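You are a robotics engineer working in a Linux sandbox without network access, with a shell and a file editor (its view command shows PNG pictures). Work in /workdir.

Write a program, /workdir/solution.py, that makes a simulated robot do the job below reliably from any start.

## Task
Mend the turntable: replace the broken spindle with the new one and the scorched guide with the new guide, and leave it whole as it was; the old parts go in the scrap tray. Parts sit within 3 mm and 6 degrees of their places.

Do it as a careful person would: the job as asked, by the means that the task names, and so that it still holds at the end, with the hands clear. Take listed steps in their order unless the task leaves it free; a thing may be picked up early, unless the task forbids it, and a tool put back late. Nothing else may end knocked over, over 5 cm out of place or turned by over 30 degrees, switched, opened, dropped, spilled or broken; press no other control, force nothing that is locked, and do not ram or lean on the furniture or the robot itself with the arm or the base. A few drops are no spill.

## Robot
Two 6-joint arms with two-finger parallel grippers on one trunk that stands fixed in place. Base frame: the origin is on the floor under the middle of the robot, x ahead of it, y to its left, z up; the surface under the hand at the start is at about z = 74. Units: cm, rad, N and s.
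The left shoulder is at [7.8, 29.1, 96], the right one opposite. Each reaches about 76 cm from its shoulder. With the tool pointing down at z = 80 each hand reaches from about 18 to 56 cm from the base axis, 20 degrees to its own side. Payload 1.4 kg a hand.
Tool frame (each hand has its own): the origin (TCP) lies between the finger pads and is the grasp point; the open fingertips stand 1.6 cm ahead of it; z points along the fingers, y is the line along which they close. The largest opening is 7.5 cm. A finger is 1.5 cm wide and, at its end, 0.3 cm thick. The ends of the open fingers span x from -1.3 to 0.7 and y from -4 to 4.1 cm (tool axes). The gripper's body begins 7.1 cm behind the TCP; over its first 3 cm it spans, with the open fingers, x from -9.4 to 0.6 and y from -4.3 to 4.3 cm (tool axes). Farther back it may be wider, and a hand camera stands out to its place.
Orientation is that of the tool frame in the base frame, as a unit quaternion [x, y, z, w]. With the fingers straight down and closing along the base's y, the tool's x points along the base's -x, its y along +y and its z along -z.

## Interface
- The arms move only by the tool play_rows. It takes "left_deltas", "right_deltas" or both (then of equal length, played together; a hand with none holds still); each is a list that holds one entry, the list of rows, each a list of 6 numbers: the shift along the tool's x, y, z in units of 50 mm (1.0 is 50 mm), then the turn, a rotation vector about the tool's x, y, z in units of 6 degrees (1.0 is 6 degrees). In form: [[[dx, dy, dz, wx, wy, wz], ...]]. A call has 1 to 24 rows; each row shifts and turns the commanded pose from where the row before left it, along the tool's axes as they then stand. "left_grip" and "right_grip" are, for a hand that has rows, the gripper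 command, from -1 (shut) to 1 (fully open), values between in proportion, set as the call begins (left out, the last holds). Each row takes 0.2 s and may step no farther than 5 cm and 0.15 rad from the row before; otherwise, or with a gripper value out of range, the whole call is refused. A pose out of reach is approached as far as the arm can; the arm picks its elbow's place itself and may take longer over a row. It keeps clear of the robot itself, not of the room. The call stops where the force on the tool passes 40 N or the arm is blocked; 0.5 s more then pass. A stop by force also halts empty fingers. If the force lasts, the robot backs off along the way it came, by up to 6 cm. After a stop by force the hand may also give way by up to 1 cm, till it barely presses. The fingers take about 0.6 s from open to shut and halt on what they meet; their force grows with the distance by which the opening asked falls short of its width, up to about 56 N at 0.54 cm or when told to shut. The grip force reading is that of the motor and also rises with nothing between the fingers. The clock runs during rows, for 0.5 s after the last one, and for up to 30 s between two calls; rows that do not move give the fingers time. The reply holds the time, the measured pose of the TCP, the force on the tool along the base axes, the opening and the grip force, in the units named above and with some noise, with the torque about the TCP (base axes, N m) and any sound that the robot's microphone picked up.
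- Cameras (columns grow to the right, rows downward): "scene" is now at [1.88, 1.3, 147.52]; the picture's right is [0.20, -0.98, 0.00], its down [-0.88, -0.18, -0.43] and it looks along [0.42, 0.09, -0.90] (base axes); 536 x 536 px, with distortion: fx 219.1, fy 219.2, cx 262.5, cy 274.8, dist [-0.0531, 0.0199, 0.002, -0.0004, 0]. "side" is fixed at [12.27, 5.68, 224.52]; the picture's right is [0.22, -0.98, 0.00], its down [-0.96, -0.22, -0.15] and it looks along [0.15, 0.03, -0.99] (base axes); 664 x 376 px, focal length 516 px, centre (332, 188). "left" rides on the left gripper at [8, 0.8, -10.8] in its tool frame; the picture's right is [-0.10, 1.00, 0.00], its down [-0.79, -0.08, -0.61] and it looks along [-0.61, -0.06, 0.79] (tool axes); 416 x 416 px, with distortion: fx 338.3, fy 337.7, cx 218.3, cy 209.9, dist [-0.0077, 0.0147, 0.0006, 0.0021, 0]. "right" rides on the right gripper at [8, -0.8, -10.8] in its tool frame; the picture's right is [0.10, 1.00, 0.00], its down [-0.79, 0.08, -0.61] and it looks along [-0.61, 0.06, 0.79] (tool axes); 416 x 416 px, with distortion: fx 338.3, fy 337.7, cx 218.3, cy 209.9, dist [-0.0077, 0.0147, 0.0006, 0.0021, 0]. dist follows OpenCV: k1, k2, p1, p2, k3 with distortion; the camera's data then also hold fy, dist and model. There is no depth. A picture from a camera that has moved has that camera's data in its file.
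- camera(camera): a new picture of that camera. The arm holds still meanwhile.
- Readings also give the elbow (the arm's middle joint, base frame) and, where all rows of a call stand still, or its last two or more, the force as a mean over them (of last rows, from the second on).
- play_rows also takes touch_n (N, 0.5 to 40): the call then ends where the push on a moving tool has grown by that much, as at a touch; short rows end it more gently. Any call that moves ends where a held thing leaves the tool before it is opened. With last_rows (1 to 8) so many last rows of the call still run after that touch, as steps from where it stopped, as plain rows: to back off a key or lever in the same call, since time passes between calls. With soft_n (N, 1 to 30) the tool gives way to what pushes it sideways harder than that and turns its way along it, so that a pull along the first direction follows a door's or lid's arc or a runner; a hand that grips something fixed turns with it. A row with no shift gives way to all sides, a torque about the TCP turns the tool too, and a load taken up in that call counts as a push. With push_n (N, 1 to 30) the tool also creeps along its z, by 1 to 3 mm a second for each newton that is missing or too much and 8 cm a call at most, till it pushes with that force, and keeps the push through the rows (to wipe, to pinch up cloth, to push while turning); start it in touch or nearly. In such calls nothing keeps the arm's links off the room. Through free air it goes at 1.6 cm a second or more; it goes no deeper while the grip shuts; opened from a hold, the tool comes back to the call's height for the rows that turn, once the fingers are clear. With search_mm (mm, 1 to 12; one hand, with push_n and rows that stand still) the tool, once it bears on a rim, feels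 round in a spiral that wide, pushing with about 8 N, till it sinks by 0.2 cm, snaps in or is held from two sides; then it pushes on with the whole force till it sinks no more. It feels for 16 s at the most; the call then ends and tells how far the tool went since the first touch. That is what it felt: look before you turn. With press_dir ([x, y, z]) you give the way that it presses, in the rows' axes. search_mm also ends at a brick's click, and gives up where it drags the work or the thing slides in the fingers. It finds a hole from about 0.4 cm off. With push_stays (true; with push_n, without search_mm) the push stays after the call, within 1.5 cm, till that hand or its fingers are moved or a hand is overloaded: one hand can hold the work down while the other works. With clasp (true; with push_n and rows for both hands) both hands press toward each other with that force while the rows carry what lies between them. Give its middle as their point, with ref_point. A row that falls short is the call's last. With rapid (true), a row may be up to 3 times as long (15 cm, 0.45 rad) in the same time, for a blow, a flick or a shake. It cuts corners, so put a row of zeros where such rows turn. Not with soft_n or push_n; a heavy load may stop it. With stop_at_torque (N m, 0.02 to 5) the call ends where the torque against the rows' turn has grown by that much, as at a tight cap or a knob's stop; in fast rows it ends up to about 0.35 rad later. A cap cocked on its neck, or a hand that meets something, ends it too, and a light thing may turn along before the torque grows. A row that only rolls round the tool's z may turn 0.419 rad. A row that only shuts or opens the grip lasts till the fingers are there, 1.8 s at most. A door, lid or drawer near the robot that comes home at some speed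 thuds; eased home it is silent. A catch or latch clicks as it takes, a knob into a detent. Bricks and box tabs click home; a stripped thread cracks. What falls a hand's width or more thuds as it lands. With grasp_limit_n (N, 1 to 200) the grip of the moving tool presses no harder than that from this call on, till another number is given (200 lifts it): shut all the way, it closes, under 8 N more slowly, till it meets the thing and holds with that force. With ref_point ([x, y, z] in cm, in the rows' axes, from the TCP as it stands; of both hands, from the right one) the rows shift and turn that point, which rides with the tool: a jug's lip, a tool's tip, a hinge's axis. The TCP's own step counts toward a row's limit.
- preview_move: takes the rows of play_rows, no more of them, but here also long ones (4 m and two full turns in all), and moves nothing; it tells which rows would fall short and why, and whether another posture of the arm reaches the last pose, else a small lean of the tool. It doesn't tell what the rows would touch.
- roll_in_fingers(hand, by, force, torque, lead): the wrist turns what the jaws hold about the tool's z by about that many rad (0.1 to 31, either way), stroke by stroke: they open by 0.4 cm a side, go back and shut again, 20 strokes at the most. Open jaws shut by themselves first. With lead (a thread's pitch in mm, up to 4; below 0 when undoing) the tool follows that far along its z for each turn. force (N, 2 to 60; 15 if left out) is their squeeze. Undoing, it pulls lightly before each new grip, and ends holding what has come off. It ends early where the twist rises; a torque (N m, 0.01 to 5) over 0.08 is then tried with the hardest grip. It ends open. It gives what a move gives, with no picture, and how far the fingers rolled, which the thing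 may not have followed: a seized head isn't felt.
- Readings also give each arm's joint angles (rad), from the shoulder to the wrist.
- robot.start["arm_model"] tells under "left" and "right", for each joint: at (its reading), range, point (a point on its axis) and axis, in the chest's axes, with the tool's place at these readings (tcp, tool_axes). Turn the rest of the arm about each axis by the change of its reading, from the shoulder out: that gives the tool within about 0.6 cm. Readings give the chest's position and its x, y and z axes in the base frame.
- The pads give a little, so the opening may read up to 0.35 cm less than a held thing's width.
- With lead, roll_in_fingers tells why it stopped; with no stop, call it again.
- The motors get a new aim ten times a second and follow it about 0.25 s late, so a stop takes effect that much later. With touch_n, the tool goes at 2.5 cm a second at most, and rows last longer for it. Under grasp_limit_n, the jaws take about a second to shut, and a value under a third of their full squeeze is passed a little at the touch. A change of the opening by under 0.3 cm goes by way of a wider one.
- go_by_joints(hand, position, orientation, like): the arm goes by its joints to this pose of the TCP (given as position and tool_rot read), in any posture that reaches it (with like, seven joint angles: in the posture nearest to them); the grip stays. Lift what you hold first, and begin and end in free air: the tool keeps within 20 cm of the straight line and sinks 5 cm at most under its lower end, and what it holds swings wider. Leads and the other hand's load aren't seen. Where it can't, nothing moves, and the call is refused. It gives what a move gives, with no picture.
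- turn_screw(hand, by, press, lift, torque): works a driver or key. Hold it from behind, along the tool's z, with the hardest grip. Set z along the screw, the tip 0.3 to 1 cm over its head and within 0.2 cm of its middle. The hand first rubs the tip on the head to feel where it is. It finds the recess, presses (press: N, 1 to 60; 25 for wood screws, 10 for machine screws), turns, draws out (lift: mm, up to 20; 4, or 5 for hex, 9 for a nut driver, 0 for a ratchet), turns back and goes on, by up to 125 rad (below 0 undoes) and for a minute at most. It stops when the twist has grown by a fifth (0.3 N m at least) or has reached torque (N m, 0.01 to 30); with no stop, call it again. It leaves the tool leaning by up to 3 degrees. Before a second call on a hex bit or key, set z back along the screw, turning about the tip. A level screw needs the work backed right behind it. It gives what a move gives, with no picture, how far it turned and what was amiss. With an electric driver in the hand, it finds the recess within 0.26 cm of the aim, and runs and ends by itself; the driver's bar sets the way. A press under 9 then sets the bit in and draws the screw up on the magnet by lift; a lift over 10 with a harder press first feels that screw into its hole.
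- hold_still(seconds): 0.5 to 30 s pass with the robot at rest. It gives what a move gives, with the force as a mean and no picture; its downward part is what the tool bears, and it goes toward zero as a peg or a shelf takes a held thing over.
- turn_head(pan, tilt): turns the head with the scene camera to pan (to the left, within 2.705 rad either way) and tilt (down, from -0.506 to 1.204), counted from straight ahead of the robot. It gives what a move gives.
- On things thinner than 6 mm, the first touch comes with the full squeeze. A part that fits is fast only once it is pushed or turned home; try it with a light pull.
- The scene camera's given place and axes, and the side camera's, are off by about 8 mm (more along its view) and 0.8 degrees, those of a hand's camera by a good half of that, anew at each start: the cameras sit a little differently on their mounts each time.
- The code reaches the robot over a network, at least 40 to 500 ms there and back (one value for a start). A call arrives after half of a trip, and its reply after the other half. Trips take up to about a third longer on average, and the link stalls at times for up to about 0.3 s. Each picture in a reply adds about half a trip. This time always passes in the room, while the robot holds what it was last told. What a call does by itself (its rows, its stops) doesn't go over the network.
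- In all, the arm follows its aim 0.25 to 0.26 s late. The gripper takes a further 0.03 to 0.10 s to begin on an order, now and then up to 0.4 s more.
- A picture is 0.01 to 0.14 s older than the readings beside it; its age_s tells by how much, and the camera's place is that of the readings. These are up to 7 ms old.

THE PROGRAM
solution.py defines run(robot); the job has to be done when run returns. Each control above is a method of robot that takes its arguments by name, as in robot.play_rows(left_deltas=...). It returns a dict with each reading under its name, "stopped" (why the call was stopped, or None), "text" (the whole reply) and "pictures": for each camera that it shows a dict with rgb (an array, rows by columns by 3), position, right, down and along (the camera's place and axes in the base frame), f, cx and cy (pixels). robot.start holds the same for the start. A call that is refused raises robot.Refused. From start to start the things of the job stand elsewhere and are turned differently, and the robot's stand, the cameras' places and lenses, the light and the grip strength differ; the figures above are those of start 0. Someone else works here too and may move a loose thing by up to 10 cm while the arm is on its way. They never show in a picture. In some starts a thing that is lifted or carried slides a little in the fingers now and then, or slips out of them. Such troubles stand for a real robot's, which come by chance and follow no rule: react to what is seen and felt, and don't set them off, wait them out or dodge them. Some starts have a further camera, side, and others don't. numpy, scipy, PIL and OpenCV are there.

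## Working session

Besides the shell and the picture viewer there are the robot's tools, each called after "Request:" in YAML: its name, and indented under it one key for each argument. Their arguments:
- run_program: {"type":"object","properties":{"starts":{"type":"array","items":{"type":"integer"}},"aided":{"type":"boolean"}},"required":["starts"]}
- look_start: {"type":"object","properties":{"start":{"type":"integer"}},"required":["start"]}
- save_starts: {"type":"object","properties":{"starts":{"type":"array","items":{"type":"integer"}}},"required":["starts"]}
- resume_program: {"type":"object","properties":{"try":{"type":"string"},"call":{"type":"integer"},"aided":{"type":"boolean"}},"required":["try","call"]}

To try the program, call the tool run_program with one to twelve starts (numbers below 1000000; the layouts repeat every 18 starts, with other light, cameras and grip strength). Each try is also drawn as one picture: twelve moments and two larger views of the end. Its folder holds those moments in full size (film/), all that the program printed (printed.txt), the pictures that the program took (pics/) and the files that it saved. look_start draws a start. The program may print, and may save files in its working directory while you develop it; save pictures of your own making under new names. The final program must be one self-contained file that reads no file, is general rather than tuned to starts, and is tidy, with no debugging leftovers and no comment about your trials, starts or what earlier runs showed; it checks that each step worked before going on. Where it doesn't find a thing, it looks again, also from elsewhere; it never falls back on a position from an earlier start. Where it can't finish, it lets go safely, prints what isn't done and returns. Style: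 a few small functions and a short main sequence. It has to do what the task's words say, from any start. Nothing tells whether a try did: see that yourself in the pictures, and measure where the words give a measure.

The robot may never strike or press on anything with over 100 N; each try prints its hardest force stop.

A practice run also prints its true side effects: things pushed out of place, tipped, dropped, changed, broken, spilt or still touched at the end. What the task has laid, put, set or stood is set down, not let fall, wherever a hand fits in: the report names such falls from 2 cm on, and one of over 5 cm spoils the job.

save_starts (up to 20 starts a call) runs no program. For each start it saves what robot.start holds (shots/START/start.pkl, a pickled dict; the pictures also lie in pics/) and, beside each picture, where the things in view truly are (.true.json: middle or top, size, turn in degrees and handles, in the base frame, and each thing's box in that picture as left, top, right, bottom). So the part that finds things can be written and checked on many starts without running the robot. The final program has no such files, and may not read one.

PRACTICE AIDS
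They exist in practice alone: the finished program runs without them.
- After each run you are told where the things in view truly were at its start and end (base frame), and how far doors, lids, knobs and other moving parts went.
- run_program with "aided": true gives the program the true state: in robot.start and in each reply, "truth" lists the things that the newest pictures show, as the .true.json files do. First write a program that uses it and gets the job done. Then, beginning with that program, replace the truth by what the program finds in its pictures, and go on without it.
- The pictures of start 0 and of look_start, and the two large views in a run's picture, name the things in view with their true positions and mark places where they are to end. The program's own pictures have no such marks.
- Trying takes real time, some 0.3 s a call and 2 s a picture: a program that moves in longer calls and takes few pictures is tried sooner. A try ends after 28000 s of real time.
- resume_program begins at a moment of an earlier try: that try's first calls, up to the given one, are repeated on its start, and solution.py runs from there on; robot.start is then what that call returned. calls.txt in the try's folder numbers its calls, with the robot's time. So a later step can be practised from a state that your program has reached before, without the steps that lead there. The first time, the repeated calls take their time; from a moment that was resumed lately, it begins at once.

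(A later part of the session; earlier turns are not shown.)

```bash
cd /workdir; cat src/k_main.py
```

```text
# ---------------------------------------------------------------- the job

LEEWAYS = (0.15, 0.15, 0.18, 0.2, 0.22, 0.24, 0.26, 0.26, 0.26, 0.26)


class Job(Finder):
    """The steps of the repair; each is repeated until the pictures show it done."""

    def bring(self, part, arrived, goals, arms, set_down):
        """Takes the part to one of the goals, by way of the bare table if no grasp suits both ends."""
        for leeway in LEEWAYS:
            self.require(part)
            if arrived(leeway):
                return
            poses = goals()
            plan, finish = make_plan(self, part, poses, arms), set_down
            if plan is None:
                plan, finish = self.plan_regrasp(part, poses, arms), self.lay
            transfer = Transfer(self, part, plan)
            try:
                finish(transfer)
            except Retry as trouble:
                print(f"{part.name}: {trouble}; trying again")
                self.let_go(transfer)
        raise GiveUp(f"the {part.name} does not get to its place")

    def plan_regrasp(self, part, goals, arms):
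        """A plan that stands the part on the table so that it can be taken on, or at least tips it over."""
        wish = apply(self.base.pose, [-12, 34 * arms[0].outward, -5])
        place = shift(self.free_place(arms[0], part, wish, wish))
        stands = spins(place @ part.rests[0], 0, 360, 15)
        choices = [[pose for pose in stands if any(ways_to_hold(self, part, pose, goals, arms))]]
        if tilt(part.pose) > rad(20):
            choices += [stands, spins(place @ part.on_edge, 0, 360, 15)]
        plan = next(filter(None, (make_plan(self, part, poses, arms) for poses in choices)), None)
        if plan is None:
            raise GiveUp(f"no hand can take the {part.name}")
        return plan

    def let_go(self, transfer):
        """Puts a part that is still held back where it was taken from, and frees the hand."""
        if transfer.holds():
            with suppress(Retry):
                transfer.set_down(transfer.origin)
        transfer.release()

    def lay(self, transfer):
        self.park(transfer.helper)
        transfer.pick()
        transfer.glance()
        transfer.set_down(transfer.goal)
        transfer.release()

    def fit(self, transfer):
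        seat = min(transfer.part.seats, key=lambda seat: norm(to_twist(inv(transfer.goal) @ self.base.pose @ seat)))
        transfer.post_helper()
        transfer.pick()
        transfer.glance()
        transfer.carry(up(transfer.part.lift) @ transfer.goal)
        need(any(transfer.insert(seat) for _ in range(6)), "it does not go home")
        transfer.release()

    def seated(self, part, leeway):
        offsets = (inv(self.base.pose @ seat) @ part.pose for seat in part.seats)
        return any(norm(offset[:2, 3]) < leeway and near(offset, np.eye(4), 0.45, 4) for offset in offsets)

    def install(self, part, arms, arrived=None):
        def goals():
            return [self.base.pose @ seat for seat in part.seats]

        self.bring(part, arrived or partial(self.seated, part), goals, arms, self.fit)

    def scrap(self, part):
        def arrived(_):
            self.require(self.tray)
            return (np.abs(apply(inv(self.tray.pose) @ part.pose, part.balls[:, :3])) < [11.3, 12.3, 3]).all()

        def goals():
            return spins(self.tray.pose @ up(-2.6) @ part.rests[0], 0, 360, 15)

        self.bring(part, arrived, goals, [self.right, self.left], self.lay)

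    def set_platter_aside(self):
        platter, guide = self.platter, self.new_guide

        def arrived(_):
            return platter.point[2] < TABLE_Z + 3 and norm(platter.point - guide.point) > platter.radius + 6

        def goals():
            place = self.free_place(self.left, platter, apply(self.base.pose, [0, 48, -5]), [38, 45])
            return spins(shift(place) @ platter.rests[0], 0, 360, 10)

        if guide.known:
            self.find(guide, patience=1)
        else:
            self.require(guide, apply(self.base.pose, [0, 30, -4]))
        self.bring(platter, arrived, goals, [self.left], self.lay)

    def find_old_guide(self):
        """The new guide is to be turned as the old one is."""
        base, guide = self.base, self.old_guide
        if not any(self.see_hub(picture) and self.spot(picture, guide, base.point, 1.0, base.point[2] - 0.4)
                   for picture in self.views(self.right, base.point, 30)):
            self.require(guide)
        self.new_guide.seats = spins(GUIDE_SEAT @ turn("z", yaw(inv(base.pose) @ guide.pose)), 0, 360, 120)

    def replace_spindle(self):
        self.scrap(self.old_spindle)
        self.require(self.new_spindle, apply(self.base.pose, [-14, -27, -3]))
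        self.install(self.new_spindle, [self.right, self.left])

    def replace_guide(self):
        self.scrap(self.old_guide)
        self.put_guide_in()

    def put_guide_in(self):
        self.set_platter_aside()
        self.install(self.new_guide, [self.left, self.right])

    def guide_has_stayed(self):
        self.new_guide.loosen(spread([0.4, 0.4, 0.2], [0.1, 0.1, 4]))
        return self.find(self.new_guide, patience=1) and self.seated(self.new_guide, 0.24)

    def put_platter_back(self):
        """The platter may push the guide aside; then both are put in anew."""
        def arrived(leeway):
            on_base = self.platter.point[2] > self.base.point[2]
            return self.seated(self.platter, leeway + 0.02) or on_base and not self.guide_has_stayed()

        for _ in range(4):
            self.install(self.platter, [self.left, self.right], arrived)
            if self.guide_has_stayed() and self.seated(self.platter, 0.3):
                return
            self.put_guide_in()
        raise GiveUp("the platter keeps pushing the guide aside")


def run(robot):
    job = Job(robot)
    for step in (job.survey, job.set_platter_aside, job.find_old_guide, job.replace_spindle, job.replace_guide, job.put_platter_back):
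        step()
```

```bash
cd /workdir; cat src/0_head.py src/a_geometry.py src/c_shapes.py src/d_kinematics.py
```

```text
from collections import namedtuple
from contextlib import suppress
from functools import lru_cache, partial
from itertools import chain, cycle, islice, product

import cv2
import numpy as np
from scipy.spatial.distance import cdist
from scipy.spatial.transform import Rotation

# ---------------------------------------------------------------- poses (cm, rad)

UP = np.array([0.0, 0.0, 1.0])
FINGERS_DOWN = np.diag([-1.0, 1.0, -1.0, 1.0])
inv = np.linalg.inv
norm = np.linalg.norm
rad = np.radians


def shift(*xyz):
    pose = np.eye(4)
    pose[:3, 3] = np.hstack(xyz)
    return pose


def up(height):
    return shift(0, 0, height)


def turn(axis, angle):
    return from_twist(np.r_[0, 0, 0, np.eye(3)["xyz".index(axis)] * angle])


def from_twist(twist):
    """The pose of a shift (first three numbers) and a rotation vector (last three)."""
    pose = shift(twist[:3])
    pose[:3, :3] = cv2.Rodrigues(np.array(twist[3:], float))[0]
    return pose


def to_twist(pose):
    return np.r_[pose[:3, 3], Rotation.from_matrix(pose[:3, :3]).as_rotvec()]


def apply(pose, points):
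    return np.asarray(points, float) @ pose[:3, :3].T + pose[:3, 3]


def between(start, end, share):
    return start @ from_twist(to_twist(inv(start) @ end) * share)


def near(pose, other, cm, degrees):
    error = to_twist(inv(pose) @ other)
    return norm(error[:3]) < cm and norm(error[3:]) < rad(degrees)


def spins(pose, *degrees):
    """The pose turned about the vertical by each angle of a range."""
    return [shift(pose[:3, 3]) @ turn("z", rad(angle)) @ shift(-pose[:3, 3]) @ pose for angle in range(*degrees)]


def adjoint(pose):
    """Maps a small twist in the pose's own frame to the frame in which the pose is given."""
    rotation = pose[:3, :3]
    return np.block([[rotation, np.cross(pose[:3, 3], rotation.T).T], [np.zeros((3, 3)), rotation]])


def spread(cm, degrees):
    """Covariance of a twist; each argument is one standard deviation or one for each axis."""
    return np.diag(np.r_[np.ones(3) * cm, np.ones(3) * rad(degrees)] ** 2)


def wrap(angle, period=2 * np.pi):
    return (angle + period / 2) % period - period / 2


def heading(vector):
    return np.arctan2(vector[1], vector[0])


def tilt(pose):
    return np.arccos(np.clip(pose[2, 2], -1, 1))


def yaw(pose):
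    return np.arctan2(pose[1, 0] - pose[0, 1], pose[0, 0] + pose[1, 1])


def levelled(pose):
    return shift(pose[:3, 3]) @ turn("z", yaw(pose))


def circle(radius, z, count=72, start=0.0, end=2 * np.pi):
    angles = np.linspace(start, end, count + 1)
    return np.c_[radius * np.cos(angles), radius * np.sin(angles), np.full(count + 1, z)]

# ---------------------------------------------------------------- shapes

TABLE_Z = 74.0
FINGER_OUTLINE = np.array([[0.69, 2.16, -4.7], [0.69, 0.75, -1.32], [0.68, 0.27, 1.39], [0.66, 0.01, 1.38],
                           [-0.39, 0.0, 1.38], [-1.69, 0.01, 0.01], [-3.06, 0.1, -1.54]])
FINGER_HULLS = (np.r_[FINGER_OUTLINE[1:6], [[0.7, 0, -1.3]]],
                np.array([[0.7, 0.75, -1.3], [0.7, 0, -1.3], [-1.7, 0, 0], [0.7, 2.6, -5.6], [0.7, 2.6, -7.5],
                          [0.7, 0, -7.5], [-6, 0.1, -4.3], [-9, 0.3, -7.5]]))
PALM_HULL = np.array([[x, y, z] for x in (-9.4, 1.0) for y in (-9, 9) for z in (-6.3, -10)])


def finger_outline(opening):
    path = FINGER_OUTLINE + [0, opening / 2, 0]
    return joined(outline(path[::-1], BRIGHT, 0.12), outline(path * [1, -1, 1], BRIGHT, 0.12))


def prism(points, depth):
    return np.r_[points, points - depth * UP]


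def three(piece):
    return [apply(turn("z", rad(angle)), piece) for angle in (0, 120, 240)]


def blank(mask, picture, points, margin=3):
    """Clears the part of the mask that the hull of the points (camera frame) covers."""
    hull = cv2.convexHull(np.round(picture.pixels(points)).astype(np.int32))
    cv2.fillConvexPoly(mask, hull, 0)
    cv2.polylines(mask, [hull], True, 0, 2 * margin + 1)


def blank_hand(mask, picture, tool, opening, margin=3):
    blank(mask, picture, apply(tool, PALM_HULL), margin)
    blank_fingers(mask, picture, tool, opening, margin)


def blank_fingers(mask, picture, tool, opening, margin):
    for hull in FINGER_HULLS:
        for side in (1, -1):
            blank(mask, picture, apply(tool, (hull + [0, opening / 2, 0]) * [1, side, 1]), margin)


# ---------------------------------------------------------------- solids

Solid = namedtuple("Solid", "middle half rounding")


def box(x, y, z):
    return Solid(np.mean([x, y, z], 1), np.ptp([x, y, z], 1) / 2, 0.0)


def cylinder(radius, z):
    return box((0, 0), (0, 0), z)._replace(rounding=radius)


def distances(solids, points):
    """From each point to the nearest of the solids."""
    middles, halves, roundings = map(np.array, zip(*solids))
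    x, y, z = (np.abs(points[:, None] - middles) - halves).transpose(2, 0, 1)
    level = np.hypot(np.maximum(x, 0), np.maximum(y, 0)) + np.minimum(np.maximum(x, y), 0) - roundings
    return (np.hypot(np.maximum(level, 0), np.maximum(z, 0)) + np.minimum(np.maximum(level, z), 0)).min(1)


def corners(solid):
    ways = circle(1, 0, 24, 0.1, 0.1 + 2 * np.pi)
    return prism(solid.middle + np.sign(ways + UP) * solid.half + solid.rounding * ways, 2 * solid.half[2])


def balls(points, radius):
    return np.c_[points, np.full(len(points), radius)]


def placed(pose, some_balls):
    return np.c_[apply(pose, some_balls[:, :3]), some_balls[:, 3]]


def clearance(some_balls, other_balls):
    return (cdist(some_balls[:, :3], other_balls[:, :3]) - some_balls[:, 3:] - other_balls[:, 3]).min()


def hand_balls(opening):
    finger = FINGER_BALLS + [0, opening / 2, 0, 0]
    return np.r_[finger, finger * [1, -1, 1, 1], BODY_BALLS]


FINGER_BALLS = np.linspace([[0.6, 0.15, 1.25, 0.15], [0.5, 0.4, -1.3, 0.4], [-0.35, 0.15, 1.25, 0.15], [-2.7, 0.3, -1.4, 0.3]],
                           [[0.5, 0.4, -1.3, 0.4], [0, 1.5, -7, 1.5], [-2.7, 0.3, -1.4, 0.3], [-8, 0.5, -7, 0.8]], 6).reshape(-1, 4)
BODY_BALLS = np.r_[balls([[x, y, -9.5] for x in (-7.5, -4.4, -1.3) for y in (-4.5, -1.5, 1.5, 4.5)], 2.6),
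                   balls([[-4.4, 0, z] for z in (-14, -17, -20)], 4.2), [[3, 0, -12.5, 1.5], [8.8, 0, -11.8, 2.8]]]
LINK_RADIUS = 5.0
ROBOT_SOLIDS = (box((-20, 15), (-45, 45), (85, 92.5)), box((-20, 13), (-40, 40), (90, 160)))

# ---------------------------------------------------------------- arm kinematics

SHOULDERS = {"left": np.array([6.0, 30.0, 96.0]), "right": np.array([6.0, -30.0, 96.0])}
JOINT_AXES = "zyyyxz"
LINKS = np.array([[2, 0, 0], [0, 0, 26.4], [-6, 0, 24.5], [0, 0, 7.4], [0, 0, 0], [4.4, 0, 16.63]])
LINK_WEIGHTS = np.array([0.0, 14.0, 10.0, 6.0, 3.0, 7.0])
JOINT_RANGES = np.array([[-2.5, -1.53, 0.6, -1.535, -1.53, -2.055], [2.5, 2.05, 3.05, 1.535, 1.53, 2.055]])


def joint_frames(angles):
    """The frames of the six joints and of the tool, seen from the shoulder."""
    frames = [np.eye(4)]
    for axis, angle, link in zip(JOINT_AXES, angles, LINKS):
        frames[-1] = frames[-1] @ turn(axis, angle)
        frames.append(frames[-1] @ shift(link))
    return np.array(frames)


def joint_angles(tool):
    """Joint angles for a tool pose seen from the shoulder; past its reach the arm comes out stretched."""
    wrist = apply(tool, -LINKS[5])
    swing = heading(wrist)
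    x, y, z = (turn("z", -swing) @ tool)[:3, :3].T
    pitch = np.arctan2(z[0], z[2]) % (2 * np.pi)
    up = np.array([-np.cos(pitch), 0, np.sin(pitch)])
    out = norm(wrist[:2]) - LINKS[0, 0] - LINKS[3, 2] * np.sin(pitch)
    high = wrist[2] - LINKS[3, 2] * np.cos(pitch)
    upper, lower, span = norm(LINKS[1]), norm(LINKS[2]), np.hypot(out, high)
    cosines = np.array([upper ** 2 + span ** 2 - lower ** 2, span ** 2 - upper ** 2 - lower ** 2])
    lift, bend = np.arccos(np.clip(cosines / (2 * upper * np.array([span, lower])), -1, 1))
    shoulder, elbow = np.arctan2(out, high) - lift, bend - np.arctan2(LINKS[2, 0], LINKS[2, 2])
    return np.array([swing, shoulder, elbow, pitch - shoulder - elbow, -np.arcsin(np.clip(z[1], -1, 1)),
                     np.arctan2(y @ up, -x @ up)])


def joint_room(angles):
    return min((angles - JOINT_RANGES[0]).min(), (JOINT_RANGES[1] - angles).min())


def joint_twists(frames):
    """The twist that each joint gives, as columns, in the frame in which the frames are given."""
    axes = frames[np.arange(6), :3, ["xyz".index(axis) for axis in JOINT_AXES]]
    return np.c_[np.cross(frames[:6, :3, 3], axes), axes].T


def weight_torques(frames, point, weight):
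    """Joint torques (N m) from a weight (N) at a point."""
    return joint_twists(frames).T @ np.r_[-UP, np.cross(point, -UP)] * weight / 100


def own_torques(frames):
    middles = (frames[:-1, :3, 3] + frames[1:, :3, 3]) / 2
    return sum(weight_torques(frames, middles[i], LINK_WEIGHTS[i]) * (np.arange(6) <= i) for i in range(6))
```

```bash
cd /workdir; cat src/f_arm.py src/g_bench.py
```

```text
# ---------------------------------------------------------------- one arm

STIFFNESS = np.array([80.0, 80.0, 80.0, 11.0, 10.0, 10.0])
FRICTION = np.array([3.6, 4.5, 3.6, 9.5, 10.0, 9.5]) / 1000
UNREAD_SAG = rad([0.0, 0.04, 0.0, 0.34, 0.6, 0.6])
PLAY = rad([0.1, 0.0, 0.0, 0.0, 0.0, 0.1])
FULL_OPENING = 7.5
NO_LOAD = (np.zeros(3), 0.0)
STILL = [[0.0] * 6] * 2


def sweep(start, goal, step):
    """Tool poses seen from the shoulder: round the shoulder, tipping no more than start and goal differ."""
    first, last = joint_angles(start), joint_angles(goal)
    swing = wrap(heading(goal[:3, 3]) - heading(start[:3, 3]))
    spin = last[0] - first[0] - last[5] + first[5]
    spin += wrap(yaw(goal @ inv(start)) - spin)
    unswung, unspun = apply(turn("z", -swing), goal[:3, 3]), turn("z", -spin) @ goal
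    count = int(np.ceil(max(norm(goal[:3, 3] - start[:3, 3]), 28 * np.abs(last - first).max(), 1e-6) / step))
    poses = []
    for share in np.arange(1, count + 1) / count:
        poses.append(turn("z", share * spin) @ between(start, unspun, share))
        poses[-1][:3, 3] = apply(turn("z", share * swing), start[:3, 3] + share * (unswung - start[:3, 3]))
    return poses


def chord(start, goal, bow):
    """A sweep along the straight line, bowed ahead by so much."""
    poses = sweep(start, goal, 9.0)
    for share, pose in zip(np.linspace(0, 1, len(poses) + 1)[1:], poses):
        pose[:3, 3] = start[:3, 3] + share * (goal[:3, 3] - start[:3, 3]) + [bow * np.sin(np.pi * share), 0, 0]
    return poses


def rows_between(start, goal, pace=1.0):
    twist = to_twist(inv(start) @ goal)
    count = int(np.ceil(max(norm(twist[:3]) / 4.8, norm(twist[3:]) / 0.145, 1e-6) / pace))
    moves = Rotation.from_rotvec(-np.outer(np.arange(count) / count, twist[3:])).apply(twist[:3])
    return [(np.r_[move / 5, twist[3:] / rad(6)] / count).round(6).tolist() for move in moves]


class Arm:
    """Moves the tool to true poses: it allows for the joints' friction, sag and false readings."""

    def __init__(self, robot, belief, side):
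        self.robot, self.side = robot, side
        self.outward = np.sign(SHOULDERS[side][1])
        lean = np.r_[0, 0, -0.15, rad([-0.38 * self.outward, -0.83, 0])]
        self.shoulder = Unknown(belief, shift(SHOULDERS[side]) @ from_twist(lean), spread([0.5, 0.4, 0.3], 0.3))
        self.offsets = Unknown(belief, np.eye(4), np.diag(rad([0.7, 0.9, 0.7, 1.8, 1.5, 2.8]) ** 2))
        self.offsets.value[:] = rad([0, 0.55, 0.15, 0, 0, 0])
        self.stray = Unknown(belief, np.eye(4), spread(0.1, 0.2))
        self.slack, self.trim, self.load = np.zeros(6), np.zeros(6), NO_LOAD
        self.read(robot.start)
        self.command, self.stopped = joint_frames(self.angles)[-1], False
        self.mount = inv(shift(SHOULDERS[side]) @ self.command) @ Picture(robot.start["pictures"][side]).pose
        self.camera = Thing(belief, "camera")
        self.camera.put(self.pose @ self.mount, spread([0.28, 0.28, 0.55], 0.45), self)
        self.fingers = Thing(belief, "fingers")
        self.fingers.put(self.pose, spread(0.01, 0.05), self)

    def read(self, reply):
        self.posture, self.opening = list(reply[self.side + "_joint angles"]), reply[self.side + "_grip_width"]
        swing, lift, _, elbow, pitch, bend, roll = self.posture
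        self.angles = np.array([swing, lift, elbow, pitch, bend - np.pi / 2, roll])
        self.angles[[0, 4, 5]] *= -self.outward

    def note(self, reply):
        before = self.angles
        self.read(reply)
        keep = np.exp(-norm(self.angles - before) / 0.8)
        self.stray.loosen((1 - keep ** 2) * spread(0.1, 0.2), keep)
        self.slack = np.clip(self.slack + before - self.angles, -PLAY, PLAY)

    def torques(self, angles):
        """Joint torques from the arm's own weight and from its load."""
        frames = joint_frames(angles)
        return own_torques(frames), weight_torques(frames, apply(frames[-1], self.load[0]), self.load[1])

    def unread(self, angles):
        return self.offsets.value + self.slack + UNREAD_SAG * sum(self.torques(angles))

    @property
    def frames(self):
        return self.shoulder.local @ joint_frames(self.angles + self.unread(self.angles))

    @property
    def pose(self):
        return self.frames[-1] @ self.stray.local

    def slopes(self):
        return (self.shoulder.columns(adjoint(self.shoulder.local)) + self.stray.columns(adjoint(self.pose))
                + self.offsets.columns(joint_twists(self.frames)))

    def from_shoulder(self, pose):
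        return inv(self.shoulder.local) @ pose @ inv(self.stray.local)

    def in_room(self, tool):
        return self.shoulder.local @ tool @ self.stray.local

    def path(self, stations, step):
        """The poses that the tool passes on its way through the stations."""
        tools = [self.from_shoulder(pose) for pose in stations]
        return [self.in_room(tool) for start, goal in zip(tools, tools[1:]) for tool in sweep(start, goal, step)]

    def room(self, pose):
        """How far the joints stay from their limits at this pose."""
        return joint_room(joint_angles(self.from_shoulder(pose)) - self.offsets.value)

    def swung(self, pose, height):
        """The pose as the shoulder's lifting joint alone would bring it to this height."""
        joint = self.frames[1]
        for _ in range(2):
            rise = np.cross(joint[:3, 1], pose[:3, 3] - joint[:3, 3])[2]
            pose = joint @ turn("y", (height - pose[2, 3]) / rise) @ inv(joint) @ pose
        return pose

    def nudged(self, pose, point):
        """The pose as the three large joints alone would bring it to a point near by."""
        twists = adjoint(inv(pose)) @ joint_twists(self.frames)[:, :3]
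        return pose @ from_twist(twists @ np.linalg.solve(twists[:3], apply(inv(pose), point)))

    def call(self, rows, **options):
        reply = self.robot.play_rows(**{self.side + "_deltas": [rows]}, **options)
        self.note(reply)
        return not reply["stopped"] and "out of reach" not in reply["text"]

    def play(self, rows, **options):
        """Plays rows; tells whether they all ran to their end."""
        if all(self.call(rows[first:first + 24], **options) for first in range(0, len(rows), 24)):
            return True
        self.call(STILL)
        if self.opening < 0.1 or not self.load[1]:
            self.load, self.trim = NO_LOAD, np.zeros(6)
        self.command, self.stopped = joint_frames(self.holding_aim(self.angles))[-1], True
        return False

    def restate(self):
        """A stop leaves the robot's commanded pose known only roughly; this sets it anew."""
        with suppress(self.robot.Refused):
            reply = self.robot.go_by_joints(
                hand=self.side, position=(self.command[:3, 3] + SHOULDERS[self.side]).tolist(),
                orientation=Rotation.from_matrix(self.command[:3, :3]).as_quat().tolist(), like=self.posture)
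            self.note(reply)
            self.stopped = bool(reply["stopped"])

    def holding_aim(self, angles):
        own, load = self.torques(angles)
        return angles + self.trim - (load + 0.03 * own) / STIFFNESS

    def move(self, *goals, step=2.5, press=None, **options):
        """Goes through the goals; with press (N) it ends bearing down on whatever it meets."""
        if self.stopped:
            self.restate()
        aims, before, lead = [], self.angles, np.zeros(6)
        for tool in map(self.from_shoulder, self.path([self.pose, *goals], step)):
            angles = joint_angles(tool)
            angles = angles - self.unread(angles)
            lead, before = np.clip(lead + (angles - before) / 0.003, -1, 1), angles
            rest = self.holding_aim(angles)
            aims.append(rest + lead * (FRICTION + PLAY + 0.15 * np.abs(sum(self.torques(angles))) / STIFFNESS))
        if press is None:
            aims += [aims[-1], aims[-1], rest]
        else:
            push = weight_torques(joint_frames(angles), tool[:3, 3], press) / STIFFNESS
            aims += list(aims[-1] + np.outer(np.linspace(0, 1, 3 + int(abs(press))), push))
        commands = [joint_frames(np.clip(aim, *JOINT_RANGES))[-1] for aim in aims]
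        rows = sum(map(rows_between, commands, commands[1:]), rows_between(self.command, commands[0], 0.2))
        self.command = commands[-1]
        done = self.play(rows, **options)
        if done and press is None and joint_room(angles) > 0.03:
            error = np.clip(angles - self.angles, -0.04, 0.04)
            self.trim = np.clip(self.trim + 0.8 * error - 0.55 * np.clip(error, -0.01, 0.01), -0.08, 0.08)
        return done

    def settle(self, goal, cm=0.15, degrees=1.0, tries=4, step=1.0):
        for _ in range(tries):
            if near(self.pose, goal, cm, degrees):
                return True
            self.move(goal, step=step)
        return False

    def grip(self, opening, force=200):
        self.play(STILL, grasp_limit_n=force, **{self.side + "_grip": 2 * opening / FULL_OPENING - 1})

    def look(self):
        self.play(STILL[:1])
        self.stray.loosen(spread(0.05, 0.05))
        return Picture(self.robot.camera(camera=self.side)["pictures"][self.side], self.camera)


# ---------------------------------------------------------------- moving about the bench

SIGHT = np.array([-0.42, 0.0, 0.9075])


class GiveUp(Exception):
    """The job cannot go on."""


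def sight_line(arm, pose, point):
    """Balls from the camera to a point; near that they may be in the way of other things."""
    return np.linspace([*apply(pose, arm.mount[:3, 3]), 0], [*point, -3], 30)


def faces(arm, point, distance):
    """Whether the hand's camera has a good view of the point from where it is."""
    seen = apply(inv(arm.pose), point) - arm.mount[:3, 3]
    return 0.65 * distance < norm(seen) < 1.7 * distance and seen @ SIGHT > 0.99 * norm(seen)


class Bench:
    """Both arms and all things; finds ways and viewpoints that keep clear of them."""

    def __init__(self, robot):
        self.belief = Belief()
        self.left, self.right = Arm(robot, self.belief, "left"), Arm(robot, self.belief, "right")
        self.things, self.parts = [], []

    def add(self, kind, name):
        self.things.append(kind(self.belief, name))
        return self.things[-1]

    def other(self, arm):
        return self.left if arm is self.right else self.right

    def hand(self, arm):
        """Balls that stand for the hand and what it holds, in the tool's frame."""
        held = [placed(thing.local, thing.balls) for thing in self.things if thing.holder is arm]
        return np.concatenate([hand_balls(arm.opening), *held])

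    def arm_balls(self, arm, pose, hand=None):
        """The hand and the arm's links at a pose of the tool."""
        joints = (arm.shoulder.local @ joint_frames(joint_angles(arm.from_shoulder(pose))))[:, :3, 3]
        links = balls(np.linspace(joints[1:3], joints[2:4], 7)[1:].reshape(-1, 3), LINK_RADIUS)
        return np.r_[placed(pose, self.hand(arm) if hand is None else hand), links]

    def gap(self, arm, some_balls, but=()):
        """The least distance from the balls to anything but this arm and the things named."""
        points, radii, other = some_balls[:, :3], some_balls[:, 3], self.other(arm)
        found = [points[:, 2] - TABLE_Z, np.where(radii < LINK_RADIUS, distances(ROBOT_SOLIDS, points), np.inf)]
        others = [] if other in but else [self.arm_balls(other, other.pose) + [0, 0, 0, 1.5]]
        for thing in self.things:
            if thing.known and not thing.holder and thing not in but:
                if thing.solids:
                    found.append(distances(thing.solids, apply(inv(thing.pose), points)))
                else:
                    others.append(placed(thing.pose, thing.balls))
        return min([(np.min(found, 0) - radii).min()] + [clearance(some_balls, group) for group in others])

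    def allows(self, arm, pose, gap, room, hand=None, but=()):
        return arm.room(pose) > room and self.gap(arm, self.arm_balls(arm, pose, hand), but) > gap

    def route(self, arm, start, goal, hand=None, but=()):
        """Stations of a free way to the goal, as low as will do, or None."""
        gap = min(1.5, *(self.gap(arm, self.arm_balls(arm, pose, hand), but) - 0.15 for pose in (start, goal)))
        room = min(0.03, arm.room(start) - 0.01)
        lowest = min(start[2, 3], goal[2, 3])
        heights = [lowest] + [height for height in (82, 84, 86, 88, 91, 95, 100) if height > lowest]
        for out, height, bow in product((0, 6, 12), heights, (None, 0, -5)):
            first, last = (arm.from_shoulder(self.lifted(arm, pose, height, out)) for pose in (start, goal))
            middle = [last] if bow is None else chord(first, last, bow)
            way = [arm.in_room(tool) for tool in (first, *middle)] + [goal]
            passed = arm.path([start, *way], 1.5)
            if all(self.allows(arm, pose, gap, room, hand, but) for pose in passed[3::6] + passed):
                return way
        return None

    @staticmethod
    def lifted(arm, pose, height, out):
        ahead = np.clip(36 - pose[0, 3], 0, out)
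        pose = shift(ahead, 0, max(0, height - pose[2, 3])) @ pose
        swing = turn("z", heading(pose[:3, 3] - SHOULDERS[arm.side]))
        pivot = shift(pose[:3, 3]) @ swing
        leaning = [pivot @ turn("y", -rad(lean)) @ inv(pivot) @ pose for lean in (0, 10, 20, 30)]
        return next((tool for tool in leaning[:1 if arm.load[1] else 4] if arm.room(tool) > 0.08), pose)

    def travel(self, arm, goal, step=3.0):
        way = self.route(arm, arm.pose, goal)
        return way is not None and arm.move(*way, step=step)

    def viewpoints(self, arm, point, distance, elevation=65, azimuth=0):
        """Tool poses from which the hand's camera sees the point, those nearest to the wish first."""
        ahead = heading(point - SHOULDERS[arm.side])
        wishes = product(range(-120, 121, 15), (-30, -20, -10, 0, 10), (0.7, 0.85, 1, 1.2, 1.45), (0, -25, 25))
        for aside, higher, farther, roll in sorted(wishes, key=lambda w: norm(np.subtract(w, (0, 0, 1, 0))
                                                                              / (45, 12, 0.25, 25))):
            view = (turn("z", ahead + rad(azimuth + aside)) @ turn("y", rad(elevation + higher - 65)) @ FINGERS_DOWN
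                    @ from_twist(np.r_[0, 0, 0, SIGHT * rad(roll)]))
            pose = shift(point) @ view @ shift(-arm.mount[:3, 3] - SIGHT * distance * farther)
            if self.allows(arm, pose, 2.0, 0.12) and self.gap(arm, sight_line(arm, pose, point), self.parts) > 0:
                yield pose

    def face(self, arm, point, distance, elevation=65, azimuth=0):
        """Turns the hand's camera toward a point."""
        poses = self.viewpoints(arm, point, distance, elevation, azimuth)
        return any(self.travel(arm, pose) for pose in islice(poses, 8))

    def park(self, arm):
        pose = shift(32, 42 * arm.outward, 97) @ turn("z", rad(25) * arm.outward) @ FINGERS_DOWN
        return near(arm.pose, pose, 3, 10) or self.travel(arm, pose)

    def look(self, arm):
        """A picture from the hand's camera, with both hands masked out."""
        picture = arm.look()
        if arm.opening > FULL_OPENING - 0.1:
            observe(picture, arm.fingers, lambda eye: finger_outline(arm.opening), picture.free)
        blank_hand(picture.free, picture, inv(arm.camera.local), arm.opening)
        other = self.other(arm)
        tool = inv(arm.camera.pose) @ other.pose
        for x, y, z, radius in placed(inv(arm.camera.pose), self.arm_balls(other, other.pose)):
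            if z > 3 and radius > 1.4 and np.hypot(x, y) < 1.5 * z:
                centre = np.round(picture.pixels(np.array([x, y, z]))).astype(int)
                cv2.circle(picture.free, centre.tolist(), int(radius * picture.focal[0] / z), 0, -1)
        if tool[2, 3] > 12:
            blank_fingers(picture.free, picture, tool, other.opening, 5)
        return picture

    def unhidden(self, picture, thing, level):
        """The part of the picture in which nothing known hides what lies at this level."""
        free = picture.free.copy()
        for other in self.things:
            if other.known and other is not thing and not (other.clear and thing in self.parts):
                hulls = [apply(other.pose, corners(solid)) for solid in other.solids]
                for hull in hulls or [ball[:3] + circle(ball[3], 0, 8) for ball in placed(other.pose, other.balls)]:
                    above = apply(inv(picture.camera.pose), np.maximum(hull, [-np.inf, -np.inf, level]))
                    if hull[:, 2].max() > level + 0.3 and above[:, 2].min() > 1:
                        blank(free, picture, above, 2)
        return free
```

```bash
cd /workdir; cat src/h_things.py src/i_find.py
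```

```text
# ---------------------------------------------------------------- the things of the job

PAD = np.array([0.0, 0.0, 0.6])
TIP_CORNERS = np.array([[0.69, 0.0, 1.39], [-0.39, 0.0, 1.39]])
PLATTER_SEAT, GUIDE_SEAT, SPINDLE_SEAT = up(3.27), up(0.35), up(1.45) @ turn("z", -np.pi / 2)
Grasp = namedtuple("Grasp", "tool opening widths cost")


def pinch(lean):
    """A tool that points down, leaning about its closing line, with its lowest corner at z = 0."""
    tool = turn("y", -rad(lean)) @ FINGERS_DOWN @ shift(-PAD)
    return up(-apply(tool, TIP_CORNERS)[:, 2].min()) @ tool


def radial_grasps(angles, radius, z, leans, opening, widths, slant=0, cost=0.0):
    """Grasps that close along a radius, with the hand facing either way round."""
    return [Grasp(turn("z", rad(angle)) @ shift(radius, 0, z) @ turn("y", rad(slant)) @ turn("z", rad(way)) @ pinch(lean),
                  opening, widths, cost + (abs(lean - 12) / 60) ** 2)
            for angle, way, lean in product(angles, (90, -90), leans)]


def moved(pose, grasps):
    return [grasp._replace(tool=pose @ grasp.tool) for grasp in grasps]


def glass_rim(eye, z, channel=DARK):
    """The platter shows a dark line along those parts of its rim that are seen about from above."""
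    edges = outline(circle(12.19, z, 180), channel)
    rays = eye - edges.points
    slant = np.arctan2(-(rays * edges.points)[:, :2].sum(1) / 12.19, rays[:, 2])
    return only(edges, (slant > rad(-23)) & (slant < rad(32)))


class Base(Thing):
    """Its frame lies on the hub, 5 cm over the table, with x toward the back wall."""
    solids = (box((-15.3, 15.3), (-15.1, 15.1), (-5, 0.0)), box((14.5, 15.3), (-15.1, 15.1), (0, 4.6)),
              box((-15.3, -9.3), (-15.1, 15.1), (-5, 0.4)), box((9.3, 15), (-15.1, 15.1), (-5, 0.4)),
              box((-15, 15), (9.3, 15.1), (-5, 0.4)), box((-15, 15), (-15.1, -9.3), (-5, 0.4)),
              box((-15, 15), (14.7, 15.1), (-5, 0.9)), box((-15, 15), (-15.1, -14.7), (-5, 0.9)),
              box((-13, 13), (-17.2, 17.2), (-5, -4.6)), box((21, 60), (-30, 38), (-5, 24)),
              box((-80, 80), (76, 120), (-5, 80)))
    rests, cell, distance, covered = spins(up(5), -45, 46, 3), 0.4, 46, True

    well = joined(outline(circle(9.27, 0.46, 120)[::-1], PALE), outline(circle(0.8, 0.16, 24), DARK),
                  outline(circle(0.2, 0.18, 10) + [0, -3.1, 0], RED))

    def shapes(self):
        return (self.shape if self.covered else lambda eye: self.well,)

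    def shape(self, eye):
        """The front edge and the side rails, with the platter in its place."""
        parts = [outline([[-14.52, 14, 0.36], [-14.52, -14, 0.36]], PALE)]
        for side in (1, -1):
            for y, z in [(14.75, 0.89)] if eye[1] * side > 14.75 else [(14.75, 0.31), (15.0, 0.89)]:
                parts.append(outline([[14 * side, y * side, z], [-14 * side, y * side, z]], PALE))
        edges = joined(*parts)
        through = edges.points + (eye - edges.points) * 2.8 / eye[2]
        return joined(only(edges, norm(through[:, :2], axis=1) > 12.7), glass_rim(eye, PLATTER_SEAT[2, 3]))


class Tray(Thing):
    solids = (box((-11.5, 11.5), (-12.5, 12.5), (-3, -2.6)),
              *(box((x - 0.25, x + 0.25), (-12.5, 12.5), (-3, 0)) for x in (-11.3, 11.3)),
              *(box((-11.5, 11.5), (y - 0.25, y + 0.25), (-3, 0)) for y in (-12.3, 12.3)))
    rests, cell, distance = spins(up(3), -90, 90, 3), 0.5, 40

    def shape(self, eye):
        return silhouette(eye, [corners(box((-11.5, 11.5), (-12.5, 12.5), (-3, 0)))], RED, 0.8)


class Block(Thing):
    solids = (cylinder(2.8, (-1.6, 0)),)
    rests, cell, distance = [up(1.6)], 0.15, 24

    def shape(self, eye):
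        return joined(outline(circle(2.8, 0, 48), ANY), outline(circle(0.75, 0, 24), DARK))


class Part(Thing):
    """A thing to be carried: it has grasps, a force to hold it with and a weight."""
    weight, cell, hover, press, on_edge = 0.0, 0.15, 0.9, 1.0, up(2.3)
    lift, entry, foot = 3.0, 0.0, np.eye(4)
    watchers = ("holder", "helper")

    def droop(self, opening):
        return 0.0


class Spindle(Part):
    """Its frame lies on top of the head, with x toward the lobe that has the red dot."""
    lobe = np.r_[circle(2.46, 0, 4, -0.39, 0.39), circle(2.66, -0.54, 4, -0.386, 0.386),
                 prism(np.array([[1, 0.8, 0], [1, -0.8, 0]]), 0.22)]
    pieces = [prism(circle(1.36, 0, 30), 0.22), prism(circle(0.64, 0, 16), 2.65), *three(lobe)]
    dot = np.array([1.82, 0, 0])
    balls = np.r_[balls(np.concatenate(three([[2.1, 0.5, -0.2], [2.1, -0.5, -0.2], [1, 0, -0.2]])), 0.55),
                  balls([[0, 0, -0.3], [0, 0, -1.2], [0, 0, -2.1]], 0.65)]
    lying = up(1.95) @ turn("y", rad(-58))
    on_edge, on_head = up(2.2) @ turn("y", rad(-85)), turn("y", np.pi)
    rests = spins(up(2.78), 0, 120, 8) + spins(lying, 0, 360, 10)
    along_lobe = radial_grasps((0, 120, 240), 0.62, -1.0, range(-18, 43, 6), 5.6, (3.3, 4.5))
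    across_lobes = moved(shift(-0.4, 0, 0), radial_grasps([90], 0, -1.0, range(-54, 61, 6), 7.0, (4.6, 5.5), cost=0.25))
    by_stem = moved(on_head, radial_grasps((30, 90, 150), 0, 1.0, range(-60, 61, 10), 3.2, (0.9, 1.6), cost=0.5))
    grasps = along_lobe + across_lobes + moved(turn("z", rad(120)), across_lobes) + moved(turn("z", rad(240)), across_lobes) + by_stem
    radius, distance, force, hover, entry, press = 2.7, 22, 25, 0.6, 1.3, 4.0
    foot, watchers, seats = up(-2.65), ("holder",), [SPINDLE_SEAT]

    def shapes(self):
        return self.shape, partial(self.shape, channel=ANY)

    def stances(self):
        return self.rests, spins(self.on_head, 0, 120, 8)

    def shape(self, eye, channel=PALE):
        edges = silhouette(eye, self.pieces, channel, 0.2)
        return joined(edges, outline(circle(0.2, 0, 10) + self.dot, RED)) if eye[2] > 0.3 * norm(eye) else edges

    def orient(self, picture):
        spots = apply(self.pose, three(np.r_[circle(0.08, 0, 7), circle(0.45, 0, 7)] + self.dot))
        red = sample(picture.channels[RED], picture.locate(spots))
        marks = red[:, :8].mean(1) - red[:, 8:].max(1)
        if marks.max() > 0.2:
            self.spin(rad(120) * marks.argmax())
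        return (marks.max() > 0.2) != (tilt(self.pose) > rad(150))


class BrokenSpindle(Spindle):
    grasps = [grasp._replace(widths=(0.7 * grasp.widths[0], grasp.widths[1])) for grasp in Spindle.grasps]

    def orient(self, picture):
        return super().orient(picture) or self.point[2] < TABLE_Z + 5

    def shape(self, eye, channel=DARK):
        """The ends of the two lobes without the dot are chipped, and so left out."""
        edges = super().shape(eye, channel)
        return only(edges, (norm(edges.points[:, :2], axis=1) < 2.1) | (edges.points[:, 0] > 0.5))


class Guide(Part):
    """Its frame lies in the middle of the band, with x toward a wheel."""
    band = [prism(np.r_[circle(7.14, 0.4, 2, a, a + rad(12)), circle(7.52, 0.4, 2, a, a + rad(12))], 0.8)
            for a in rad(np.arange(0, 360, 12))]
    wheels = three(apply(turn("y", np.pi / 2), prism(circle(0.68, 8.27, 16), 0.55)))
    balls = np.r_[balls(circle(7.4, 0, 48), 0.45), balls(circle(7.8, 0, 3), 0.7)]
    rests, distance = spins(up(0.7), 0, 120, 4), 30
    grasps = radial_grasps([a for a in range(0, 360, 10) if 30 <= a % 120 <= 90], 7.33, -0.05, range(0, 37, 12),
                           1.9, (0.12, 0.9))
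    radius, force = 8.3, 30

    def shapes(self):
        return self.shape, self.plain_shape

    def shape(self, eye):
        return joined(outline(circle(7.52, 0.4, 60), PALE, 1), outline(circle(7.14, 0.4, 60)[::-1], PALE, 1),
                      silhouette(eye, self.wheels, DARK, 0.2, self.band))

    def plain_shape(self, eye, channel=ANY):
        return joined(silhouette(eye, self.band, channel, 0.8, self.wheels),
                      silhouette(eye, self.wheels, channel, 0.2, self.band))


class ScorchedGuide(Guide):
    wheels, share = three(apply(turn("y", np.pi / 2), prism(circle(0.62, 8.2, 16), 0.5))), 0.55

    def shape(self, eye):
        return self.plain_shape(eye, WARM)


class Platter(Part):
    """Its frame lies level with the top of the rim. Its balls reach lower than it does, as it may droop."""
    solids = (cylinder(12.2, (-1.2, 0)), cylinder(11.6, (-2.3, -1.2)))
    balls = np.r_[balls(circle(11.0, -1.4, 36), 1.4), balls(circle(8.2, -2.1, 24), 1.4), balls(circle(2, -1.7, 6), 1.4)]
    lugs = np.concatenate(three(np.r_[circle(0.3, -2, 8), circle(0.5, -2, 16)] + [0, 2.05, 0]))
    rests, seats, distance, clear = [up(2.3)], [PLATTER_SEAT], 34, True
    grasps = radial_grasps(range(0, 360, 20), 11.35, -1.33, range(0, 25, 12), 2.4, (0.2, 0.95), slant=30)
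    radius, force, weight, lift, watchers = 12.2, 200, 5.6, 4.2, ("helper",)

    def shapes(self):
        return self.shape, partial(self.shape, channel=ANY)

    def shape(self, eye, channel=DARK):
        return glass_rim(eye, 0, channel)

    def orient(self, picture):
        """Over the table its lugs show as pale spots."""
        if self.point[2] < TABLE_Z + 4:
            angles = rad(np.arange(-60, 60))
            spots = np.array([apply(self.pose @ turn("z", angle), self.lugs) for angle in angles])
            pale = sample(picture.channels[PALE], picture.locate(spots))
            self.spin(angles[np.clip(pale / np.median(pale), 0.9, 1.2).mean(1).argmax()])
        return True

    def droop(self, opening):
        """The sloping rim wedges between the fingers: the wider they stay, the lower its far side hangs."""
        return rad(np.interp(opening, (0.4, 0.55, 0.7, 1.0), (-5, 0, 1.5, 13)))



# ---------------------------------------------------------------- finding things

SEARCH = ((0, 0), (0, -16), (0, 16), (14, 0), (-10, 0), (10, -30), (10, 30))
VIEWS = ((1.0, 68, 0), (1.0, 60, 50), (1.0, 60, -50), (1.5, 75, 0), (1.2, 50, 100), (1.2, 50, -100))


class Finder(Bench):
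    """Knows the things of the job and finds them with the hands' cameras."""

    def __init__(self, robot):
        super().__init__(robot)
        self.base, self.tray, self.block = self.add(Base, "base"), self.add(Tray, "scrap tray"), self.add(Block, "drilled block")
        self.platter = self.add(Platter, "glass platter")
        self.old_spindle, self.new_spindle = self.add(BrokenSpindle, "broken spindle"), self.add(Spindle, "new spindle")
        self.old_guide, self.new_guide = self.add(ScorchedGuide, "scorched guide"), self.add(Guide, "new guide")
        self.parts = [thing for thing in self.things if isinstance(thing, Part)]
        self.guess = Thing(self.belief, "guess")

    def see(self, picture, thing):
        """Whether the picture shows the thing about where it is believed to be."""
        covered = thing is self.base and self.base.covered
        free = picture.free if covered else self.unhidden(picture, thing, thing.point[2] + 0.4)
        return thing.known and any(observe(picture, thing, shape, free) for shape in thing.shapes())

    def see_hub(self, picture):
        """Ties the picture to the base, and to the new spindle on it, which also shows through the platter."""
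        spindle = self.new_spindle
        marks = [self.base, spindle] if not spindle.holder and norm(spindle.point - self.base.point) < 2 else [self.base]
        return any([self.see(picture, mark) for mark in marks])

    def spot(self, picture, thing, centre, reach, surface=TABLE_Z):
        """Whether the picture shows the thing resting on the surface anywhere near the centre."""
        centre = np.r_[centre[:2], surface + thing.rests[0][2, 3]]
        free = self.unhidden(picture, thing, centre[2] + 0.4)
        doubt = spread([1.5, 1.5, 0.05], [0.1, 0.1, 4])
        if thing in self.parts:
            doubt = spread([0.6, 0.6, 0.15], [1.5, 1.5, 5]) if surface == TABLE_Z else spread(0.6, 5)

        def fit(pose):
            self.guess.put(pose, doubt)
            return measure(picture, self.guess, shape, free)[0], pose

        for stance, shape in product(thing.stances(), thing.shapes()):
            rests = [up(surface) @ rest for rest in stance]
            fits = map(fit, likely_poses(picture, free, shape, rests, centre, reach, thing.cell))
            best, pose = max(fits, key=lambda found: found[0].count * found[0].share)
            if best.share > thing.share + 0.05 and best.count > 0.3 * len(shape(inv(best.pose)[:3, 3]).points):
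                thing.put(pose, doubt)
                if observe(picture, thing, shape, free) and thing.orient(picture):
                    return True
        return False

    def views(self, arm, point, distance):
        """Pictures of a point from one side after another."""
        ready = bool(faces(arm, point, distance))
        if ready:
            yield self.look(arm)
        for farther, elevation, azimuth in VIEWS[ready:]:
            if self.face(arm, point, distance * farther, elevation, azimuth):
                yield self.look(arm)

    def identify(self, picture, thing, centre):
        """Whether the picture shows the thing, where it was or else on the table, the base or the tray."""
        surfaces = [TABLE_Z] + [TABLE_Z + 5.1, TABLE_Z + 0.8] * (thing.known and thing in self.parts)
        if thing in self.parts and norm(centre - self.base.point) < 12:
            self.see_hub(picture)
        if self.see(picture, thing) and thing.orient(picture):
            return True
        return any(self.spot(picture, thing, centre, 18, z) for z in surfaces)

    def find(self, thing, point=None, arm=None, patience=len(SEARCH)):
        """Looks for a thing round the point or where it was last, then farther off."""
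        point = thing.point if point is None else point
        for count, (x, y) in enumerate(SEARCH[:patience]):
            place = point + [x, y, 0]
            looker = arm or (self.left if place[1] > self.base.point[1] + 3 else self.right)
            self.park(self.other(looker))
            distance = thing.distance + 12 * (count > 0 or not thing.known) * (thing.distance < 35)
            if any(self.identify(picture, thing, place) for picture in islice(self.views(looker, place, distance), 2 if count else 6)):
                return True
            arm = None
        return False

    def require(self, thing, *where):
        if not self.find(thing, *where):
            raise GiveUp(f"the {thing.name} is not to be seen")

    def calibrate(self, arm):
        """Views of the base from several sides show how far the arm's readings are off."""
        self.park(self.other(arm))
        shown = filter(lambda picture: self.see(picture, self.base), self.views(arm, self.base.point, 40))
        if len(list(islice(shown, 3))) < 2:
            raise GiveUp(f"the {arm.side} camera does not show the base")

    def survey(self):
        """Finds the base, the tray and the block."""
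        for arm in (self.left, self.right):
            self.look(arm)
        self.require(self.base, np.array([40, 0, TABLE_Z + 5]), self.left)
        self.platter.put(self.base.pose @ PLATTER_SEAT, spread(0.3, 1))
        self.calibrate(self.right)
        self.require(self.tray, apply(self.base.pose, [0, -30, -3]))
        self.find(self.block, apply(self.base.pose, [-12, -26, -3]), patience=1)
        self.calibrate(self.left)
        self.base.covered = False
        self.base.loosen(spread([0.15, 0.15, 0.03], [0, 0, 0.2]))
        for part, seat in ((self.platter, PLATTER_SEAT), (self.old_guide, GUIDE_SEAT), (self.old_spindle, SPINDLE_SEAT)):
            part.put(self.base.pose @ seat, spread([0.5, 0.5, 0.1], [0.5, 0.5, 2]))

    def free_place(self, arm, part, middle, wish):
        """Looks round the middle for the place nearest to the wish where the table is bare and the part has room."""
        grid = level_grid(np.r_[middle[:2], TABLE_Z], 36, 1.0)
        own = norm((grid - part.point)[..., :2], axis=2) < part.radius + 1
        bare, room, wood = np.zeros(own.shape, np.uint8), np.zeros(own.shape), None
        for x, y in ((0, 0), (-8, 12), (10, 12), (16, -4), (-10, -4), (2, 20)):
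            if (room > 1.8).sum() <= 10 and self.face(arm, middle + [x, y * arm.outward, 0], 48, 60):
                picture = self.look(arm)
                pixels = picture.locate(grid)
                seen = sample(self.unhidden(picture, part, TABLE_Z), pixels) > 0.99
                red, green, blue = cv2.split(np.log(sample(picture.channels[ANY], pixels) + 0.05))
                tint = np.dstack([red - blue, red - green, green / 3])
                wood = np.median(tint[seen & (norm(grid - middle, axis=2) < 15)], 0) if wood is None else wood
                bare[seen & (own | (norm(tint - wood, axis=2) < 0.2))] = 1
                room = cv2.distanceTransform(np.pad(bare, 1), cv2.DIST_L2, 5)[1:-1, 1:-1] - part.radius
        if room.max() <= 0:
            raise GiveUp(f"there is no room on the table for the {part.name}")
        places = grid[room >= min(1.8, room.max())]
        return places[norm(places[:, :2] - wish[:2], axis=1).argmin()]
```

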